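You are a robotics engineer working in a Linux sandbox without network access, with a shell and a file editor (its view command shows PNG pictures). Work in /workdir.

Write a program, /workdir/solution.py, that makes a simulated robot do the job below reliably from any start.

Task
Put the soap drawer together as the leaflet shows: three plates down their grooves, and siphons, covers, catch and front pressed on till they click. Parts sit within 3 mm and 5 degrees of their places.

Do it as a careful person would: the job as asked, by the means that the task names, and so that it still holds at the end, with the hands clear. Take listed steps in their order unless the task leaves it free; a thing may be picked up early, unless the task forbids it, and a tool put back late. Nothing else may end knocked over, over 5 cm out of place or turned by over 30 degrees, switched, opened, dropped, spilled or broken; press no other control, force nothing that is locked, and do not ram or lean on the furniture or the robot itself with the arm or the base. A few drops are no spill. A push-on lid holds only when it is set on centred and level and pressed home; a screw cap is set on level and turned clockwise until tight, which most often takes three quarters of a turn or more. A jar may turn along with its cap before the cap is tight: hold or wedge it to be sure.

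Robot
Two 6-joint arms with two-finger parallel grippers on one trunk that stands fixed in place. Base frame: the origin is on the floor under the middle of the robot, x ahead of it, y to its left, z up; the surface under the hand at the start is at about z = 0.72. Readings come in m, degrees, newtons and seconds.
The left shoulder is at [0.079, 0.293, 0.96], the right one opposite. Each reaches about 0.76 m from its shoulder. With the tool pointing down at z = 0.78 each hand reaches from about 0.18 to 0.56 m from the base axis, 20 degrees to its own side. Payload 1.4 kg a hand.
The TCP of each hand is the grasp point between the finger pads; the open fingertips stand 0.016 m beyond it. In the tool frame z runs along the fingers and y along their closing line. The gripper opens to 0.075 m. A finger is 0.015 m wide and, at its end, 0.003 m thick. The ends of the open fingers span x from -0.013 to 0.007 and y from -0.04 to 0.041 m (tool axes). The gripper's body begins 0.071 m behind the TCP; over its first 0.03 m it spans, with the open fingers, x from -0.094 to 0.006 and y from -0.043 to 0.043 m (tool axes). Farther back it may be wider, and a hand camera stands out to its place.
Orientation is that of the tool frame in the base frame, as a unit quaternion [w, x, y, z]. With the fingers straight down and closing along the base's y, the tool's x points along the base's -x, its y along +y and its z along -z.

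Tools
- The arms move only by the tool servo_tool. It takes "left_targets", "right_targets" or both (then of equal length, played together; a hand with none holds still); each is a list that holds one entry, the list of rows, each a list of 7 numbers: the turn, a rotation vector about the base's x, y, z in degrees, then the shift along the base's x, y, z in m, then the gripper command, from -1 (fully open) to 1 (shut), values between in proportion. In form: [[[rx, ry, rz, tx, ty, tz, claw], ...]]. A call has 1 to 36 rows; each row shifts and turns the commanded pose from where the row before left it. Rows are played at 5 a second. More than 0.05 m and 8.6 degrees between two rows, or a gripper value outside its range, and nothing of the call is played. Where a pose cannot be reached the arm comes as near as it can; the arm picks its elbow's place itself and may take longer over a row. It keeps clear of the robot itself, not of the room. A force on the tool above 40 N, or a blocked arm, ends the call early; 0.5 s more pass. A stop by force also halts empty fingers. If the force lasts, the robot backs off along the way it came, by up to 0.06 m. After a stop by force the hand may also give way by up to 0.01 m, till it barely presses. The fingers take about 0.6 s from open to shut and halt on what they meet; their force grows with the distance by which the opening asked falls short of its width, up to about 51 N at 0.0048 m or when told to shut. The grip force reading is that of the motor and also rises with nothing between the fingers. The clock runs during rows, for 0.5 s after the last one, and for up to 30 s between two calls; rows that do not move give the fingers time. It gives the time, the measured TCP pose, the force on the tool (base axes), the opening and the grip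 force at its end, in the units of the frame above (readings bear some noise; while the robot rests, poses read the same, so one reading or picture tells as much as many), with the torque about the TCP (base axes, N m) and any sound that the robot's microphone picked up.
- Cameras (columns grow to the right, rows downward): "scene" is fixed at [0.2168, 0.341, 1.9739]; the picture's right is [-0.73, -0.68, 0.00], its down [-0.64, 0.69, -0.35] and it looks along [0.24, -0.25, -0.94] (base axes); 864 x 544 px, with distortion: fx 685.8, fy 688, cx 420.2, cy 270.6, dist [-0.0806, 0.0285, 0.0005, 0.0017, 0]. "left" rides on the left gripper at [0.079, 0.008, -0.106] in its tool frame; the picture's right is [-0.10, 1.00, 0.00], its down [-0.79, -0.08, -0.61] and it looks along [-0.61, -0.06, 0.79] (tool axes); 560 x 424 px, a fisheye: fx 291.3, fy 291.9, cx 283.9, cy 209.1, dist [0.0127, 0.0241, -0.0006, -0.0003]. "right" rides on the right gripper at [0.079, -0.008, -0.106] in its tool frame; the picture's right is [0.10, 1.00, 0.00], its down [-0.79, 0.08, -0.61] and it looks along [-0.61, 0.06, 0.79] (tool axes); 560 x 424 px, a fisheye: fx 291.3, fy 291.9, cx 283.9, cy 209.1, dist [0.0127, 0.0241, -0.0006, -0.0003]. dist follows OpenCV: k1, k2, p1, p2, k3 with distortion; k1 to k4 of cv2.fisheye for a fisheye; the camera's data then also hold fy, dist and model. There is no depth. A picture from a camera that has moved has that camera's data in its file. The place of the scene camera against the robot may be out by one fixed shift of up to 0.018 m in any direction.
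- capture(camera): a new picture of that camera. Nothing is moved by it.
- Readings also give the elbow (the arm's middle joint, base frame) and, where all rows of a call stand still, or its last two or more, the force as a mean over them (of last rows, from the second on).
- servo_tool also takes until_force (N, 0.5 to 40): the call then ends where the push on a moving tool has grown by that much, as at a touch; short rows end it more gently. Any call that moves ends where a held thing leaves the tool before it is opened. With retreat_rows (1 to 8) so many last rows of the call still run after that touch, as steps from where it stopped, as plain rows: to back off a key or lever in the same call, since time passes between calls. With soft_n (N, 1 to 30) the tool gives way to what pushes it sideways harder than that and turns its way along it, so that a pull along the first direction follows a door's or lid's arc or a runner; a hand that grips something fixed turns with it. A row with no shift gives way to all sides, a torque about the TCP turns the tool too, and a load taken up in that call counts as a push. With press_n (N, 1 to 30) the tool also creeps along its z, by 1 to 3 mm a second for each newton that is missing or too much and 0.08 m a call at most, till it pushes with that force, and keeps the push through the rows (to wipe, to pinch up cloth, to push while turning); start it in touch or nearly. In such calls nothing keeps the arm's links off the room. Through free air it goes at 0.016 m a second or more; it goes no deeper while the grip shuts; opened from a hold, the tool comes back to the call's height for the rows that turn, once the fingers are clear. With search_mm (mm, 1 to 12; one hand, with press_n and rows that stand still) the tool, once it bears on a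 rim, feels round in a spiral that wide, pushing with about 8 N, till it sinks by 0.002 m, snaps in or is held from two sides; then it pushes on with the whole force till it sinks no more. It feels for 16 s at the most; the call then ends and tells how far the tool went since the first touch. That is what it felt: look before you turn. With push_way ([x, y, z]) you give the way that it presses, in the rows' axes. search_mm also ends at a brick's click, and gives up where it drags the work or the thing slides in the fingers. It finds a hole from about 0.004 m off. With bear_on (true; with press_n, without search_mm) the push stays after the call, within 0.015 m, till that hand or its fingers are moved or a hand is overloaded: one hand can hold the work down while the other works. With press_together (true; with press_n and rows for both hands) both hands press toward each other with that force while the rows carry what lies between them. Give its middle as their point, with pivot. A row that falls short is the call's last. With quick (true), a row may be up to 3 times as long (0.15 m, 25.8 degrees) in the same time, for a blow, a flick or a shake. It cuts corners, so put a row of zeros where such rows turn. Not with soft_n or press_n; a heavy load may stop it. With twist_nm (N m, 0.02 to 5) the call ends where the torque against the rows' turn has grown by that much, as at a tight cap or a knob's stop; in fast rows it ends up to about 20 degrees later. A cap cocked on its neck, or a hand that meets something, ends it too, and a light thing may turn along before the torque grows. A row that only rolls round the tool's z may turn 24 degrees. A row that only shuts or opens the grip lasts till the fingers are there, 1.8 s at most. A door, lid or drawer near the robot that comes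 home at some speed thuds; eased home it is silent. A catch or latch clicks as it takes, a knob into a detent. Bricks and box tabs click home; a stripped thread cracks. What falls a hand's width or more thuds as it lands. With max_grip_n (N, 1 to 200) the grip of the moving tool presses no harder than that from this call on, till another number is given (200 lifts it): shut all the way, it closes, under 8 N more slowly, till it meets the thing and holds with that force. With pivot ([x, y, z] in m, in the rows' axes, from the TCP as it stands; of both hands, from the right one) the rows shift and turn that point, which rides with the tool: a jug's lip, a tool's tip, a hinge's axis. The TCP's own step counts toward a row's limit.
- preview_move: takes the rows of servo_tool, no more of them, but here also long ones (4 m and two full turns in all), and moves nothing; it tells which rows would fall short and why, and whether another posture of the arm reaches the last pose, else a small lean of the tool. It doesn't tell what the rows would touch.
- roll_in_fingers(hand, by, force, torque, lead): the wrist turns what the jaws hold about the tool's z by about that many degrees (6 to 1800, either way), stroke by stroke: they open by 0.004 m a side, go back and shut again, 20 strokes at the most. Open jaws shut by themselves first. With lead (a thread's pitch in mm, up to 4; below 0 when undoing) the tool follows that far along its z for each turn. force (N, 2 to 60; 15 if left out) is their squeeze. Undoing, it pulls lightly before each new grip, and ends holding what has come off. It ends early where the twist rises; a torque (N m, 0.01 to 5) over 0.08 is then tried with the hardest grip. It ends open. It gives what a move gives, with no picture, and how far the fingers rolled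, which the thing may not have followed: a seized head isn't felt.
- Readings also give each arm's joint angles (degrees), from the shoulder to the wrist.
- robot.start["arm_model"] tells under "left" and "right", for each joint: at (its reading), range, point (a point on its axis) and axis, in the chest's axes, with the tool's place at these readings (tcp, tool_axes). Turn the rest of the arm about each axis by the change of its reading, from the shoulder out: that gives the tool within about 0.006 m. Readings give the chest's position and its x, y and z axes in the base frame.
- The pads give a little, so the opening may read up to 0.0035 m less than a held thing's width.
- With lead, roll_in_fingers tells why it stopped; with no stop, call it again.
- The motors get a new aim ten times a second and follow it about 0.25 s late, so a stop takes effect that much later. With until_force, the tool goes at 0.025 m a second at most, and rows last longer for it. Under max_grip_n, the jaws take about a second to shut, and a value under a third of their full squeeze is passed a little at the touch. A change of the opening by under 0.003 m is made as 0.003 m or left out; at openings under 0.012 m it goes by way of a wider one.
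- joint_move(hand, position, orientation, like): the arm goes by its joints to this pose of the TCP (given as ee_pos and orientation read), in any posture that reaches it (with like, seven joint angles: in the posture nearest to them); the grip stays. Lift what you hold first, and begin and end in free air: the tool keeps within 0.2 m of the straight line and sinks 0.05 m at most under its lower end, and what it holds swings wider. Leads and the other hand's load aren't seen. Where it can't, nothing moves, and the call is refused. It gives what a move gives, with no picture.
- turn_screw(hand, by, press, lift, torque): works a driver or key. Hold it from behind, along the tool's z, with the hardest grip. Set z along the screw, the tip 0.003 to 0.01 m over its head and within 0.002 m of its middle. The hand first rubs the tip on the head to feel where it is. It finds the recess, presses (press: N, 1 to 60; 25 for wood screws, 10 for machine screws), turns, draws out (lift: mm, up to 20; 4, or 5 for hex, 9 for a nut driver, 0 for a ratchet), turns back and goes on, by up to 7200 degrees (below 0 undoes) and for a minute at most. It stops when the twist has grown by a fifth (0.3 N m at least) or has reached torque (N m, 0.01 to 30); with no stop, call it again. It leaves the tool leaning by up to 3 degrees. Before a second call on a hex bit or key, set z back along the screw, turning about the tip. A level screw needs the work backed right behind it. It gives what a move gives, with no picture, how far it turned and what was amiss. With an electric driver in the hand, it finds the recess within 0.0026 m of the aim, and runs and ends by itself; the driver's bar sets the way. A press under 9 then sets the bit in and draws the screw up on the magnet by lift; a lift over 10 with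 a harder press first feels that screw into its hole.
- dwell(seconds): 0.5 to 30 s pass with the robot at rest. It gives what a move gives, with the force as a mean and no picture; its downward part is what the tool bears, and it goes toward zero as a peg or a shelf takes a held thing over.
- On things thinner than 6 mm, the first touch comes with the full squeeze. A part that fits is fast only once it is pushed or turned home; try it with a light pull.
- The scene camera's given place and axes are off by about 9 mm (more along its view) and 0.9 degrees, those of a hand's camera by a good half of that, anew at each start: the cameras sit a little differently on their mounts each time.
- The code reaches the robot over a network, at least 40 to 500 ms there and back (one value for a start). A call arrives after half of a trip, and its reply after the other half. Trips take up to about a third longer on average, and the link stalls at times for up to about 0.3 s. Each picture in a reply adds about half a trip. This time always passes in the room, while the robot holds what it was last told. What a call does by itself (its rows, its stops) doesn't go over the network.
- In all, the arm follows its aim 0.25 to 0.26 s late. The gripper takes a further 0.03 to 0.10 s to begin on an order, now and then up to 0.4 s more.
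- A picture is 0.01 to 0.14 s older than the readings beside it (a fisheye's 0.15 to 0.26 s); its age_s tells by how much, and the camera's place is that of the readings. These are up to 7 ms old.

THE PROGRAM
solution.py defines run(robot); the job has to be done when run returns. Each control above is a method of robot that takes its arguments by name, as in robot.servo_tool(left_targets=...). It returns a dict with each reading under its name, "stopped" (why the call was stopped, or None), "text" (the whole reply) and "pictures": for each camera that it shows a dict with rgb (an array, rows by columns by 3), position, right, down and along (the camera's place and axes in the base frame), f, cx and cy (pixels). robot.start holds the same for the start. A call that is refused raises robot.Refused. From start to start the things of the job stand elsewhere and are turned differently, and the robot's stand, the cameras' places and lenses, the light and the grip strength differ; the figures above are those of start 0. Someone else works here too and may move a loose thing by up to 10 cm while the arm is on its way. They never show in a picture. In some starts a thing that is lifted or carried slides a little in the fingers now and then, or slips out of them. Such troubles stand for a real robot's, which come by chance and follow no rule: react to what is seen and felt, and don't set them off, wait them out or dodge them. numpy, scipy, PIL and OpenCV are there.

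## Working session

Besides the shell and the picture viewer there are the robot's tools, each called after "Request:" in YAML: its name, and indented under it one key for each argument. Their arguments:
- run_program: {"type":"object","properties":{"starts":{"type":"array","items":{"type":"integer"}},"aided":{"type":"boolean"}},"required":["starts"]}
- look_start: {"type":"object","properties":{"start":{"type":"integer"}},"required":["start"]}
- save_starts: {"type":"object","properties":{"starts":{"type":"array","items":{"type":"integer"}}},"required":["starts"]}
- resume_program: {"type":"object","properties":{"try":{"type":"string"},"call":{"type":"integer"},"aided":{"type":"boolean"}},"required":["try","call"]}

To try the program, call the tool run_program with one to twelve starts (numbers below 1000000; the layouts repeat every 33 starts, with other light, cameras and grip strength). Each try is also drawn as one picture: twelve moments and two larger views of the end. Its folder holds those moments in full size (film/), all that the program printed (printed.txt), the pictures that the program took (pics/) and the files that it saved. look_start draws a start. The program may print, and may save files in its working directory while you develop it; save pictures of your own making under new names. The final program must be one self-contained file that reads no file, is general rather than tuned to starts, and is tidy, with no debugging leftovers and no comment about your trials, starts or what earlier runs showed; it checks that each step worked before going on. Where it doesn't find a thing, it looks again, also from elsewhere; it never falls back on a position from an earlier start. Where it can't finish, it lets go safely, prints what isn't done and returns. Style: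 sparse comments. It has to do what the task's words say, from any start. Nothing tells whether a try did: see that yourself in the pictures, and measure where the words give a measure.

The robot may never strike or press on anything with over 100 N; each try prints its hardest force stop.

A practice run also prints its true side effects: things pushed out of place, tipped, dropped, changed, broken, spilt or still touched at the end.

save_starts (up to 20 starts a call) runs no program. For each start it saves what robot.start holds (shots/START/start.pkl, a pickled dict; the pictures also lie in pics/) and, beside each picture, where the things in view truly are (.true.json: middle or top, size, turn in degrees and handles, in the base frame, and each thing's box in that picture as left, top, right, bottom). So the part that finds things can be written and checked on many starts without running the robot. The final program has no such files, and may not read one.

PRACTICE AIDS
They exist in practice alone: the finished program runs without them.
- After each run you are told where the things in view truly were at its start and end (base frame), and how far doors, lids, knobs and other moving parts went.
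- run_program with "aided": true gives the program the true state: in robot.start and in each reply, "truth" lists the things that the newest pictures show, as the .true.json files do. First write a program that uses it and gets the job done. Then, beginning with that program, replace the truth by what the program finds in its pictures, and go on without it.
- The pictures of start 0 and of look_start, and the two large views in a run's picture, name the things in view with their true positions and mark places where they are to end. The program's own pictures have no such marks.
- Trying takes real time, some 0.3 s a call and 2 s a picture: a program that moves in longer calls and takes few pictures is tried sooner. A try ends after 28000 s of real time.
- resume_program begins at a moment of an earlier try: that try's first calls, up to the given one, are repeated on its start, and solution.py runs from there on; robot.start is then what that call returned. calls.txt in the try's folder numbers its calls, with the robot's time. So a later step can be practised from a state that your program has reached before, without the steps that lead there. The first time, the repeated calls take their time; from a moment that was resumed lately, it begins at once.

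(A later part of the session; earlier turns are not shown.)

```bash
cd /workdir && sed -n 1,620p solution.py
```

```text
import itertools
from collections import namedtuple

import cv2
import numpy as np
from scipy.linalg import block_diag
from scipy.optimize import least_squares
from scipy.spatial import ConvexHull
from scipy.spatial.transform import Rotation

EX, EY, EZ = np.eye(3)


def unit(v):
    v = np.asarray(v, float)
    return v / np.maximum(np.linalg.norm(v, axis=-1, keepdims=True), 1e-12)


def rot(axis, degrees):
    return Rotation.from_rotvec(np.multiply.outer(np.radians(degrees), unit(axis))).as_matrix()


def exp_rot(v):
    return Rotation.from_rotvec(v).as_matrix()


def log_rot(R):
    return Rotation.from_matrix(R).as_rotvec()


def facing(z):
    """Axes whose third points this way."""
    z = unit(z)
    x = unit(np.cross(np.eye(3)[np.abs(z).argmin()], z))
    return np.stack([x, np.cross(z, x), z], 1)


def pose(R=np.eye(3), p=(0, 0, 0)):
    R, p = np.asarray(R, float), np.asarray(p, float)
    T = np.zeros(np.broadcast_shapes(R.shape[:-2], p.shape[:-1]) + (4, 4))
    T[..., :3, :3], T[..., :3, 3], T[..., 3, 3] = R, p, 1
    return T


def inv(T):
    Rt = np.swapaxes(T[..., :3, :3], -1, -2)
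    return pose(Rt, -(Rt @ T[..., :3, 3:])[..., 0])


def apply(T, points):
    """Points (n, 3) or (3,) through one pose or a stack of poses."""
    points = np.asarray(points, float)
    if points.ndim == 1:
        return T[..., :3, :3] @ points + T[..., :3, 3]
    return points @ np.swapaxes(T[..., :3, :3], -1, -2) + T[..., None, :3, 3]


def shifted(T, by):
    return pose(T[..., :3, :3], T[..., :3, 3] + by)


def gap(A, B):
    """Distance (m) and angle (degrees) between poses."""
    trace = np.einsum('...ij,...ij->...', A[..., :3, :3], B[..., :3, :3])
    return np.linalg.norm(A[..., :3, 3] - B[..., :3, 3], axis=-1), np.degrees(np.arccos(np.clip((trace - 1) / 2, -1, 1)))


def heading(T):
    return np.degrees(np.arctan2(T[1, 0], T[0, 0]))


def blend(A, B, s):
    turn = log_rot(B[:3, :3] @ A[:3, :3].T)
    return pose(exp_rot(np.multiply.outer(s, turn)) @ A[:3, :3], A[:3, 3] + np.multiply.outer(s, B[:3, 3] - A[:3, 3]))


def wrap(degrees):
    return (degrees + 180) % 360 - 180


def nudged(T, twist):
    return pose(exp_rot(twist[:3]) @ T[:3, :3], T[:3, 3] + twist[3:])


def twist_between(A, B):
    return np.r_[log_rot(B[:3, :3] @ A[:3, :3].T), B[:3, 3] - A[:3, 3]]


def doubt(degrees, millimetres):
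    """The covariance of a twist, from its spreads."""
    return np.diag(np.r_[np.radians(degrees) * np.ones(3), np.ones(3) * millimetres / 1000] ** 2)


class Frame:
    """A pose with its covariance, both against the frame that it rides on, if any."""

    def __init__(self, local=None, parent=None):
        self.local, self.parent, self.cov = local, parent, doubt(0.1, 0.1)

    @property
    def T(self):
        return self.local if self.parent is None else self.parent.T @ self.local

    @T.setter
    def T(self, T):
        self.local = T if self.parent is None else inv(self.parent.T) @ T

    def attach(self, parent):
        T, self.parent = self.T, parent
        self.T = T

    def loosen(self, degrees, millimetres, centre=None):
        """Adds doubt, for turns about a point of the parent frame."""
        lever = np.eye(6)
        if centre is not None:
            lever[3:, :3] = np.cross(np.eye(3), self.local[:3, 3] - centre).T
        self.cov = self.cov + lever @ doubt(degrees, millimetres) @ lever.T

    def chain(self):
        return [self] + (self.parent.chain() if self.parent else [])


class Kinematics:
    """Closed-form kinematics of one arm: a turning base, three parallel hinges and a two-axis wrist."""

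    def __init__(self, model, chest):
        keep = [0, 1, 3, 4, 5, 6]
        self.at = np.array(model['at'])[keep]
        self.range = np.array(model['range'])[keep] + [3, -3]
        self.point = np.array(model['point'])[keep] + chest
        self.axis = unit(np.array(model['axis'])[keep])
        self.tool = pose(Rotation.from_matrix(np.array(model['tool_axes']).T).as_matrix(), np.array(model['tcp']) + chest)
        P, A = self.point, self.axis
        wrist = P[4] + A[4] * ((P[5] - P[4]) @ A[4])
        self.wrist = apply(inv(self.tool), wrist)
        self.shoulder = np.linalg.norm((P[1] - P[0])[:2]), P[1][2]
        self.links = [np.linalg.norm(b - a) for a, b in ((P[1], P[2]), (P[2], P[3]), (P[3], wrist))]
        self.zero = self._angles(self.tool)[0]
        self.sign = np.sign(wrap(self._angles(self.forward(self.at + 1))[0] - self.zero))

    def forward(self, q):
        T = np.eye(4)
        for point, axis, turn in zip(self.point, self.axis, np.moveaxis(q - self.at, -1, 0)):
            R = rot(axis, turn)
            T = T @ pose(R, point - R @ point)
        return T @ self.tool

    def _angles(self, T):
        upper, fore, short = self.links
        x, z = T[..., :3, 0], T[..., :3, 2]
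        wrist = apply(T, self.wrist)
        out = unit((wrist - self.point[0]) * [1, 1, 0])
        side = np.cross(EZ, out)
        dot = lambda a, b: (a * b).sum(-1)
        link = unit(z - side * dot(z, side)[..., None])
        hinge = wrist - short * link
        r, h = dot(hinge - self.point[0], out) - self.shoulder[0], hinge[..., 2] - self.shoulder[1]
        d = np.hypot(r, h)
        lift = np.arctan2(h, r) + np.arccos(np.clip((upper ** 2 + d ** 2 - fore ** 2) / (2 * upper * d), -1, 1))
        bend = np.arccos(np.clip((d ** 2 - upper ** 2 - fore ** 2) / (2 * upper * fore), -1, 1))
        pitch = np.arctan2(dot(link, out), -link[..., 2])
        pin = np.cross(side, link)
        angles = np.stack([np.arctan2(out[..., 1], out[..., 0]), lift, bend, pitch - lift + bend,
                           np.arcsin(np.clip(dot(z, side), -1, 1)), np.arctan2(dot(np.cross(pin, x), z), dot(pin, x))], -1)
        elbow = (self.point[0] * [1, 1, 0] + out * (self.shoulder[0] + upper * np.cos(lift))[..., None]
                 + EZ * (self.shoulder[1] + upper * np.sin(lift))[..., None])
        return np.degrees(angles), upper + fore - d, np.stack([elbow, hinge, wrist], -2)

    def solve(self, T, offset=np.zeros(6)):
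        """Joint angles, room to the nearest limit (degrees, below 0 if out of reach) and the arm's bends."""
        angles, slack, bends = self._angles(T)
        middle = self.range.mean(1)
        q = middle + wrap(self.at + self.sign * (angles - self.zero) - middle)
        room = np.minimum(q - offset - self.range[:, 0], self.range[:, 1] - q + offset).min(-1)
        bend = angles[..., 2] - max(0, self.sign[2] * offset[2])
        return q, np.minimum(room, np.where(slack > 0, bend, 1000 * slack) - 8), bends


def box(x0, x1, y0, y1, z0, z1):
    return np.array(list(itertools.product((x0, x1), (y0, y1), (z0, z1))), float)


def rounded(x0, x1, y0, y1, z0, z1, radius):
    core = box(x0 + radius, x1 - radius, y0 + radius, y1 - radius, z0 + radius, z1 - radius)
    bulges = np.full((3, 3), 0.27) + 0.73 * np.eye(3), np.full((3, 3), 0.73) - 0.46 * np.eye(3)
    return np.vstack([core + radius * np.sign(core - core.mean(0)) * b for b in np.vstack(bulges)])


def cylinder(radius, z0, z1, x=0, y=0, sides=24):
    a = np.arange(sides) * 2 * np.pi / sides
    return np.array([(x + radius * np.cos(t), y + radius * np.sin(t), z) for z in (z0, z1) for t in a])


def prism(outline, y0, y1):
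    return np.array([(x, y, z) for y in (y0, y1) for x, z in outline], float)


class Shape:
    """A union of convex pieces, given by their corners in millimetres, with points along its edges."""

    def __init__(self, pieces, step=2.0, holes=()):
        self.pieces = [np.asarray(p, float) / 1000 for p in pieces]
        self.corners, self.step = np.vstack(self.pieces), step / 1000
        self.low, self.high = self.corners.min(0), self.corners.max(0)
        self.middle, self.radius = (self.low + self.high) / 2, np.linalg.norm(self.high - self.low) / 2
        planes, rows, count = [], [], 0
        for piece in self.pieces:
            hull = ConvexHull(piece)
            planes.append(np.unique(hull.equations.round(7), axis=0))
            for f, (simplex, others) in enumerate(zip(hull.simplices, hull.neighbors)):
                for k, g in enumerate(others):
                    m, n = hull.equations[f, :3], hull.equations[g, :3]
                    if f < g and m @ n < 0.9999:
                        i, j = np.delete(simplex, k)
                        if np.cross(m, n) @ (piece[j] - piece[i]) < 0:
                            i, j = j, i
                        parts = max(1, round(np.linalg.norm(piece[j] - piece[i]) * 1000 / step))
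                        rows += [(count + i, count + j, (s + 0.5) / parts, *m, *n) for s in range(parts)]
            count += len(piece)
        self.planes = np.vstack(planes).astype(np.float32)
        self.first = np.cumsum([0] + [len(p) for p in planes[:-1]])
        rows = np.array(rows)
        a, b, m, n = self.corners[rows[:, 0].astype(int)], self.corners[rows[:, 1].astype(int)], rows[:, 3:6], rows[:, 6:9]
        points, along = a + rows[:, 2:3] * (b - a), unit(b - a)
        probes = (m + 0.3 * np.cross(m, along), n - 0.3 * np.cross(n, along), unit(m + n))
        free = np.all([self.distance(points + 1e-4 * p) > 0 for p in probes], axis=0)
        self.points, self.along, self.faces = points[free], along[free], np.stack([m, n], 1)[free]
        self.solid = len(self.points)
        out = cylinder(1, 0, 0, sides=36)[:36]
        self.holes = [(radius * out + [x, 0, z]) / 1000 for x, z, radius in holes]
        for hole in self.holes:
            self.points = np.vstack([self.points, hole])
            self.along = np.vstack([self.along, np.cross(EZ, -out)])
            self.faces = np.vstack([self.faces, np.stack([0 * out + EZ, -out], 1)])

    def distance(self, points):
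        heights = self.planes[:, :3] @ points.T.astype(np.float32) + self.planes[:, 3:]
        return np.min([h.max(0) for h in np.split(heights, self.first[1:])], axis=0)

    def hit(self, origin, rays):
        """The multiple of each ray at which it first enters the shape."""
        out = np.full(len(rays), np.inf)
        way = self.middle - origin
        ahead = rays @ way
        near = np.maximum(ahead, 0) ** 2 > (way @ way - self.radius ** 2) * (rays * rays).sum(1)
        if near.any():
            rate = self.planes[:, :3] @ rays[near].T.astype(np.float32) + np.float32(1e-12)
            t = -(self.planes[:, :3] @ origin.astype(np.float32) + self.planes[:, 3])[:, None] / rate
            enter = np.array([e.max(0) for e in np.split(np.where(rate < 0, t, 0), self.first[1:])])
            leave = np.array([e.min(0) for e in np.split(np.where(rate > 0, t, 1e9), self.first[1:])])
            out[near] = np.where(enter < leave, enter, np.inf).min(0)
        return out


def drawer_pieces():
    pieces = [box(-95, 95, -66, 66, 0, 3), box(-1.5, 1.5, -66, -9, 0, 48), box(95, 115, 13, 41, 0, 36),
              np.vstack([box(102.7, 109.3, 21.8, 32.2, 36, 48), box(104.4, 107.6, 23.5, 30.5, 36, 50)])]
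    pieces += [box(-95, 95, y - 1.5, y + 1.5, 0, 48) for y in (-64.5, -9.5, 64.5)]
    pieces += [box(x - 1.5, x + 1.5, -66, 66, 0, 48) for x in (-93.5, 93.5)]
    pieces += [np.vstack([cylinder(5, 0, 36, x, -37), cylinder(3.6, 0, 37.5, x, -37)]) for x in POSTS]
    for x, s, y in itertools.product(GROOVES, (-1, 1), (-8, 58)):
        pieces.append(prism([(x + s * d, z) for d, z in ((1.9, 0), (5.5, 0), (5.5, 46), (4.6, 46), (1.9, 43.3))], y, y + 5))
    for y in (-42, 42):
        pieces += [box(-102, -99, y - 8, y + 8, 0, 43), box(-102, -95, y - 2.5, y + 2.5, 0, 43)]
    return pieces


def front_pieces():
    pieces = [rounded(-4.8, 5, -76, 76, 0, 68, 2), rounded(-16.7, -12.5, -40, 40, 0, 24, 1.2), box(-16, -4.8, -40, 40, 0, 5)]
    for y, s in itertools.product((-42, 42), (-1, 1)):
        pieces += [box(5, 12, y + 9 * s, y + 12 * s, 0, 46), box(9, 12, y + 3.6 * s, y + 12 * s, 0, 46)]
    return pieces


def plate_shape(gap, legs):
    pieces = [box(-1.6, 1.6, -35, 35, gap, 44), rounded(-2.4, 2.4, -13.8, 13.8, 43, 64, 1)]
    return Shape(pieces + [box(-1.6, 1.6, y - half, y + half, 0, gap + 1) for y, half in legs])


# Millimetres. Every part's axes are those of the drawer once it is home: x to the back, y to the left, z up.
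GROOVES, POSTS = (-34, 18, 70), (-26.5, 66.5)
DRAWER = Shape(drawer_pieces(), 3)
BOARD = Shape([box(-156, 156, -326, 326, -0.3, 0.5)], 8)
PLATE = plate_shape(0, [])
GATE = plate_shape(5.4, [(-31, 4), (31, 4)])
COMB = plate_shape(32, [(-31, 4), (31, 4)] + [(y, 1.6) for y in range(-21, 22, 7)])
COVER = Shape([box(-45.8, 45.8, -27.5, 27.5, 5.7, 9), rounded(-3.9, 1.1, -13, 13, 7, 25, 1)]
              + [np.vstack([box(-44, 44, 23 * s, 25.8 * s, 2.5, 5.7), box(-44, 44, 23 * s, 24 * s, 0, 5.7)]) for s in (-1, 1)],
              holes=[(20, 9, 10), (-24, 9, 13)])
SIPHON = Shape([np.vstack([cylinder(8.55, 0, 55.2), cylinder(7, 0, 57)]),
                np.vstack([cylinder(13.1, 33.6, 34.8), cylinder(8, 32.2, 36.2)])], 1.5)
CATCH = Shape([prism([(7.45, 0), (-7.45, 0), (-7.45, 31.2), (-4, 31.2), (7.45, 21.6)], -9.45, 9.45)], 1)
FRONT = Shape(front_pieces(), 2.5)
RACK = Shape([box(2.3 * s, 8.5 * s, -38, 38, 0, 12) for s in (-1, 1)], 4)
PEG = Shape([cylinder(4.6, 0, 12.8)])
RACKS, PEGS = ((-71.5, -149.7), (-71.5, -261.7), (-14.5, -204.7)), ((-9.5, 140), (-9.5, 202))
SLAB = Shape([box(-160, 160, -330, 330, -50, 0)], 100)
LEAFLET = Shape([box(185, 400, -300, 300, 0, 280)], 100)
LAUNDRY = Shape([box(-130, 200, -650, -385, 0, 100)], 100)


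def white_balance(picture):
    """Gains that take out a camera's colour cast, judged by the green of the board."""
    small = cv2.resize(np.asarray(picture['rgb'], np.float32), None, fx=0.25, fy=0.25, interpolation=cv2.INTER_AREA)
    h, s, v = np.moveaxis(cv2.cvtColor(small, cv2.COLOR_RGB2HSV), -1, 0)
    green = small[(h > 75) & (h < 150) & (s > 0.2) & (s < 0.5) & (v > 20) & (v < 140)]
    if len(green) < 150:
        return np.ones(3)
    return np.clip(np.array([0.7, 1, 0.765]) / np.median(green / green[:, 1:2], axis=0), 0.75, 1.35)


class View(Frame):
    """One picture, its lens and the camera's pose."""

    def __init__(self, picture, gain=1):
        self.rgb = np.float32(gain) * np.asarray(picture['rgb'], np.float32)
        self.size = np.array(self.rgb.shape[1::-1])
        self.focal = np.array([picture['f'], picture.get('fy', picture['f'])])
        self.centre = np.array([picture['cx'], picture['cy']])
        self.dist = np.array(picture.get('dist', np.zeros(5)), float)
        self.fisheye = picture.get('model') == 'fisheye'
        axes = np.stack([picture['right'], picture['down'], picture['along']], 1)
        super().__init__(pose(Rotation.from_matrix(axes).as_matrix(), picture['position']))
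        self.robot = []

    def lens(self, p):
        k = self.dist
        if self.fisheye:
            r = np.maximum(np.hypot(p[..., 0], p[..., 1]), 1e-9)
            t = np.minimum(np.arctan2(r, p[..., 2]), 1.7)
            s = t * t
            xy = p[..., :2] * (t * (1 + s * (k[0] + s * (k[1] + s * (k[2] + s * k[3])))) / r)[..., None]
        else:
            x, y = np.moveaxis(p[..., :2] / np.maximum(p[..., 2:], 1e-3), -1, 0)
            s = x * x + y * y
            g = 1 + s * (k[0] + s * (k[1] + s * k[4]))
            xy = np.stack([x * g + 2 * k[2] * x * y + k[3] * (s + 2 * x * x),
                           y * g + k[2] * (s + 2 * y * y) + 2 * k[3] * x * y], -1)
        return xy * self.focal + self.centre

    def project(self, points):
        T = self.T
        return self.lens((points - T[:3, 3]) @ T[:3, :3])

    def rays(self, pixels):
        xy = ((np.asarray(pixels, float) - self.centre) / self.focal).reshape(-1, 1, 2)
        xy = (cv2.fisheye if self.fisheye else cv2).undistortPoints(xy, np.eye(3), self.dist).reshape(-1, 2)
        return unit(np.c_[xy, np.ones(len(xy))]) @ self.T[:3, :3].T

    def on_level(self, pixels, z):
        rays = self.rays(pixels)
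        return self.T[:3, 3] + rays * ((z - self.T[2, 3]) / np.minimum(rays[:, 2:], -1e-3))

    def inside(self, pixels, border=3):
        return ((pixels >= border) & (pixels <= self.size - 1 - border)).all(-1)


def sample(image, pixels):
    grid = pixels.reshape(len(pixels), -1, 2).astype(np.float32)
    values = cv2.remap(image, grid, None, cv2.INTER_LINEAR, borderMode=cv2.BORDER_REPLICATE)
    return values.reshape(pixels.shape[:-1] + image.shape[2:])


# Hue, its half range, lowest and highest saturation, lowest and highest brightness.
COLOURS = {
    'red': (1, 11, 0.5, 2, 20, 999), 'orange': (22, 9, 0.64, 2, 20, 999), 'yellow': (55, 17, 0.42, 2, 30, 999),
    'teal': (168, 15, 0.33, 2, 15, 999), 'blue': (218, 16, 0.4, 2, 15, 999), 'pink': (316, 44, 0.09, 0.6, 45, 999),
    'green': (133, 22, 0.16, 0.6, 12, 190), 'white': (0, 200, -1, 0.17, 55, 999), 'grey': (0, 200, -1, 0.2, 15, 145),
    'wood': (34, 16, 0.22, 0.8, 20, 999)}


def likeness(rgb, colour, glare=1):
    """How well colours (0 to 255) match a named one, from 0 to 1. With glare, paler and brighter ones pass too."""
    hue, spread, s0, s1, v0, v1 = COLOURS[colour]
    s0, v1 = s0 / glare, v1 * glare ** 0.6
    hsv = cv2.cvtColor(np.ascontiguousarray(rgb, np.float32).reshape(-1, 1, 3), cv2.COLOR_RGB2HSV).reshape(rgb.shape)
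    h, s, v = np.moveaxis(hsv, -1, 0)
    margins = (spread - np.abs(wrap(h - hue))) / 8, (s - s0) / 0.12, (s1 - s) / 0.12, (v - v0) / 16, (v1 - v) / 30
    return np.clip(np.min(margins, axis=0) + 0.5, 0, 1)


class Body(Frame):
    def __init__(self, name, shape, colour, local=None, parent=None):
        super().__init__(local, parent)
        self.name, self.shape, self.colour = name, shape, colour
        self.astray = False

    def frozen(self):
        return Body(self.name, self.shape, self.colour, self.T)

    def hit(self, origin, rays):
        T = self.T
        return self.shape.hit((origin - T[:3, 3]) @ T[:3, :3], rays @ T[:3, :3])

    def distance(self, points):
        """Distance of points from the body; from afar, that from its bounding box."""
        local = apply(inv(self.T), points)
        d = np.linalg.norm(np.maximum(np.maximum(self.shape.low - local, local - self.shape.high), 0), axis=1)
        near = d < 0.02
        if near.any():
            exact = self.shape.distance(local[near])
            d[near] = np.where(d[near] > 0, np.maximum(d[near], exact), exact)
        return d

    @property
    def middle(self):
        return apply(self.T, self.shape.middle)


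class Edges:
    """The edge points of a body that a view should show, and where the picture has them."""

    def __init__(self, view, body, others=(), most=600):
        self.view, self.body = view, body
        shape, R, eye = body.shape, body.T[:3, :3], view.T[:3, 3]
        points = apply(body.T, shape.points)
        facing = np.einsum('nkj,nj->nk', shape.faces @ R.T, unit(eye - points))
        contour = facing.prod(1) < 0
        sharp = (shape.faces[:, 0] * shape.faces[:, 1]).sum(1) < 0.8
        index = np.flatnonzero((contour | (sharp & (facing.min(1) > 0.15))) & view.inside(view.project(points)))
        stride = len(index) // (2 * most) + 1
        index = index[::stride]
        rays = points[index] + 2e-4 * shape.faces[index].sum(1) @ R.T - eye
        for other in [body] + [o for o in others if o is not body]:
            clear = other.hit(eye, rays) > 1 - (0 if other is body else 0.002 / np.linalg.norm(rays, axis=1))
            index, rays = index[clear], rays[clear]
        self.index, points = index, points[index]
        self.weight = np.zeros(len(index))
        if not len(index):
            return
        self.found = pixels = view.project(points)
        tangent = (view.project(points + 1e-4 * shape.along[index] @ R.T) - pixels) * shape.step / 1e-4
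        self.length = np.linalg.norm(tangent, axis=1) * stride
        self.normal = unit(tangent)[:, ::-1] * [-1, 1] * np.where(facing[index, :1] > facing[index, 1:], 1, -1)
        beyond = np.isinf(body.hit(eye, view.rays(pixels + 1.5 * self.normal)))
        self.outline = contour[index] & (beyond | (index >= shape.solid))
        height = np.where(facing[index] > 0, shape.faces[index] @ R[2], 0)
        upper = (height[:, 0] - height[:, 1]) * np.sign(facing[index, 0] - facing[index, 1])
        self.lit = np.where(np.abs(upper) > 0.7, np.sign(upper), 0) * (shape is not BOARD)
        # White shows against a pale table by its bright top faces, any other colour by its outline.
        self.plain = self.lit != 0 if body.colour == 'white' else self.outline

    def search(self, reach):
        """Looks along each normal, which points away from the face seen best, for the likeliest edge."""
        if not len(self.index):
            return self
        pixels = self.view.project(apply(self.body.T, self.body.shape.points[self.index]))
        offsets = np.arange(-reach - 2, reach + 2.1, 0.5)
        grid = pixels[:, None] + offsets[:, None] * self.normal[:, None]
        side = (self.normal[:, ::-1] * [-1, 1])[:, None]
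        rgb = sum(sample(self.view.rgb, grid + s * side) for s in (-1, 0, 1)) / 3
        like = likeness(rgb, self.body.colour)
        loose = np.maximum(like, 0.6 * likeness(rgb, self.body.colour, glare=2))
        inner, outer = np.maximum(loose[:, :-8], loose[:, 2:-6]), like[:, 8:]
        if self.body.colour == 'grey':
            blue = rgb[..., 2] / (rgb[..., 1] + 5)
            outer = outer * np.clip(1 - (blue[:, :-8] - blue[:, 8:]) / 0.1, 0, 1)
        step = rgb[:, 2:-4] - rgb[:, 4:-2]
        size = np.linalg.norm(step, axis=2)
        before, here, after = size[:, :-2], size[:, 1:-1], size[:, 2:]
        strength = here ** 2 / (here ** 2 + (6 + 0.12 * rgb[:, 4:-4].max(2)) ** 2)
        shading = np.where(step[:, 1:-1].sum(2) * self.lit[:, None] < 0, 0.1, np.where(self.lit, 0.8, 0.4)[:, None])
        merit = strength * np.where(self.outline[:, None], inner * (1 - 0.8 * outer), shading * np.minimum(inner, outer))
        if self.body.colour == 'white':
            merit[self.plain] = (strength * shading * np.where(self.lit[:, None] > 0, inner, outer))[self.plain]
        merit *= (here >= before) & (here > after)
        best = np.arange(len(pixels)), (merit * np.exp(-0.7 * (offsets[4:-4] / reach) ** 2)).argmax(1)
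        fraction = (after[best] - before[best]) / np.maximum(2 * (2 * here[best] - before[best] - after[best]), 1e-6)
        self.found = pixels + self.normal * (offsets[4:-4][best[1]] + 0.5 * np.clip(fraction, -1, 1))[:, None]
        self.weight, self.reach = merit[best], reach
        return self

    def residuals(self, frees=()):
        """Misses in pixels, and how they change with the twist of each free frame."""
        points = apply(self.body.T, self.body.shape.points[self.index])
        miss = ((self.view.project(points + 1e-5 * np.eye(4, 3)[:, None]) - self.found) * self.normal).sum(-1)
        slope, J = (miss[:3] - miss[3]).T / 1e-5, np.zeros((len(points), 6 * len(frees)))
        for k, frame in enumerate(frees):
            sign = (frame in self.body.chain()) - (frame in self.view.chain())
            if sign:
                axes = sign * (frame.parent.T[:3, :3] if frame.parent else np.eye(3))
                J[:, 6 * k:6 * k + 6] = np.c_[np.cross(points - frame.T[:3, 3], slope) @ axes, slope @ axes]
        return miss[3], J


Match = namedtuple('Match', 'share due')


def fit(frees, views, bodies, reaches, others=(), guesses=None):
    """Moves the free frames, each within its covariance, till the bodies' edges lie on those in the pictures."""
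    starts = [f.local for f in frees]
    for frame, local in (guesses or {}).items():
        frame.local = local
    prior = block_diag(*[f.cov for f in frees])
    stiffness = np.linalg.inv(prior)
    for reach in reaches:
        groups = [Edges(v, b, [*bodies, *others, *v.robot]) for v in views for b in bodies]
        groups = [e for e in groups if len(e.index)]
        for e in groups:
            J = e.residuals(frees)[1]
            e.search(min(reach, 3 + int(3 * np.sqrt((J @ prior * J).sum(1).max()))))
        for _ in range(3):
            H, g = stiffness.copy(), stiffness @ np.concatenate([twist_between(s, f.local) for s, f in zip(starts, frees)])
            for e in groups:
                miss, J = e.residuals(frees)
                w = e.weight * np.where(e.plain | (e.reach < 6), 1, 0.1) / (1 + (2 * miss / e.reach) ** 2) ** 2
                w *= np.minimum(e.length / 8, 1) / (0.3 + 0.08 * reach) ** 2
                H += J.T @ (J * w[:, None])
                g += J.T @ (w * miss)
            for f, step in zip(frees, np.linalg.solve(H, -g).reshape(-1, 6)):
                f.local = nudged(f.local, step)
    cov = np.linalg.inv(H)
    for k, f in enumerate(frees):
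        f.cov = cov[6 * k:6 * k + 6, 6 * k:6 * k + 6]
    return groups


def match(groups, bodies=None):
    """How many edge points should show plainly, and the share of them that do."""
    groups = [e for e in groups if bodies is None or e.body in bodies]
    met = [((np.abs(e.residuals()[0]) < 1.2) & (e.weight > 0.1))[e.outline | (e.lit != 0)] for e in groups]
    met = np.concatenate(met + [[False]])
    return Match(met.mean(), len(met))


def best_turn(view, bodies):
    """The pose of a view, turned by up to some degrees, in which the bodies' outlines best enclose their colours."""
    grid = itertools.product(np.arange(-11, 11.1), np.arange(-11, 11.1), np.arange(-8, 8.1, 2))
    turns = exp_rot(np.radians(list(grid)))
    score = -1e-3 * np.linalg.norm(turns - np.eye(3), axis=(1, 2))
    for body in bodies:
        e = Edges(view, body, bodies + view.robot, 150)
        if len(e.index) and e.outline.any():
            pixels, normal = view.project(apply(body.T, body.shape.points[e.index[e.outline]])), e.normal[e.outline]
            like = cv2.GaussianBlur(likeness(view.rgb, body.colour), (0, 0), 2)
            for side in (-1, 1):
                rays = view.rays(pixels + 3 * side * normal) @ view.T[:3, :3]
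                score -= side * sample(like, view.lens(rays @ turns)).sum(1)
    return view.T @ pose(turns[score.argmax()])


def finger(side):
    sections = [box(back, 6.8, side * inner, side * outer, z, z) for z, back, inner, outer in (
        (16, -4, 0, 3), (-2, -23, 0, 6), (-16, -40, 1, 10), (-30, -58, 2, 16), (-44, -92, 3, 22), (-62, -94, 3, 25))]
    return Shape([np.vstack(pair) for pair in zip(sections, sections[1:])], 3)


def thinned(points):
    """Fewer points, the sparser the farther they are from the fingertips."""
    kept = []
    for p in points[np.argsort(-points[:, 2], kind='stable')]:
        if not kept or np.linalg.norm(np.array(kept) - p, axis=1).min() > min(0.002 + 0.2 * (0.016 - p[2]), 0.018):
            kept.append(p)
    return np.array(kept)


FINGERS = finger(1), finger(-1)
PALM = Shape([box(-94, 7, -45, 45, -88, -58), cylinder(31, -230, -85, -44, sides=8), box(-98, -70, -18, 18, -115, -85),
              np.vstack([box(-15, -15, -8, 8, -125, -110), box(85, 85, -8, 8, -135, -120)])], 6)
CAMERA = Shape([box(-15, 15, -15, 15, -30, -2)], 15)
BERTH = Shape([box(-120, 33, -71, 71, -115, -45), cylinder(65, -260, -85, -44, sides=8), box(-15, 110, -35, 35, -160, -90)], 100)
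STAND = [Shape([piece], 100) for piece in (box(-200, 182, -420, 420, 700, 872), *(cylinder(85, 800, 975, 60, y, 8) for y in (-300, 300)))]
LIMB = Shape([cylinder(42, -30, 290, sides=8)], 100)
FINGER_POINTS = thinned(np.vstack([FINGERS[0].corners, FINGERS[0].points]))
PALM_POINTS = thinned(np.vstack([PALM.corners, PALM.points]))
DOWN = np.diag([-1.0, 1, -1])
TIP, PADS = EZ * 0.016, EZ * 0.008
WIDE = 0.075
STIFFNESS = np.array([250, 240, 200, 16, 16, 20])


class Trouble(Exception):
    """A step didn't work; the job looks again and goes on from what it finds."""


class Arm(Frame):
    """One arm, as its tool's true frame: a Kalman filter learns from pictures how that differs from the readings."""

    # Joint offsets (degrees), the twist of the base, sag of the three hinges (degrees a metre), a passing twist of the tool.
    SPREAD = np.r_[1.5, 2, 2.5, 4, 3, 4, 0.008, 0.008, 0.015, 0.025, 0.025, 0.012, [2.5] * 3, [0.007] * 3, [0.0018] * 3]

    def __init__(self, link, name):
        super().__init__()
        self.link, self.name = link, name
        self.side = 1 if name == 'left' else -1
        self.kin = Kinematics(link.state['arm_model'][name], np.array(link.state['chest position']))
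        self.camera = inv(self.read) @ View(link.state['pictures'][name]).T
        self.home = pose(rot(EZ, 50 * self.side) @ DOWN, (0.22, 0.54 * self.side, 0.94))
        self.gain = np.ones(3)
        self.error, self.error_cov = np.zeros(21), np.diag(self.SPREAD ** 2)
        self.seen_at = self.kin.solve(self.read)[0]
        self.order, self.opening = self.read, WIDE
        self.touched, self.grip = False, None
        self.local = self.read

    @property
    def read(self):
        w, x, y, z = self.link.state[self.name + '_orientation']
        return pose(Rotation.from_quat([x, y, z, w]).as_matrix(), self.link.state[self.name + '_ee_pos'])

    @property
    def width(self):
        return self.link.state[self.name + '_grip_width']

    @property
    def force(self):
        return np.array(self.link.state[self.name + '_contact_force'])

    @property
    def other(self):
        return next(arm for arm in self.link.arms if arm is not self)

    def _fade(self, q):
        return np.r_[np.ones(15), np.full(6, np.exp(-np.linalg.norm(q - self.seen_at) / 60))]

    def _model(self, read, errors):
        q, _, bends = self.kin.solve(read)
        out = np.linalg.norm((np.vstack([self.kin.point[0], bends]) - self.kin.point[0])[:, :2], axis=1)
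        offsets = errors[:, :6].copy()
        offsets[:, 1:4] += errors[:, 12:15] * (out[3] - out[:3] - [0.4, 0.25, 0]) * [3, 3, 8]
```

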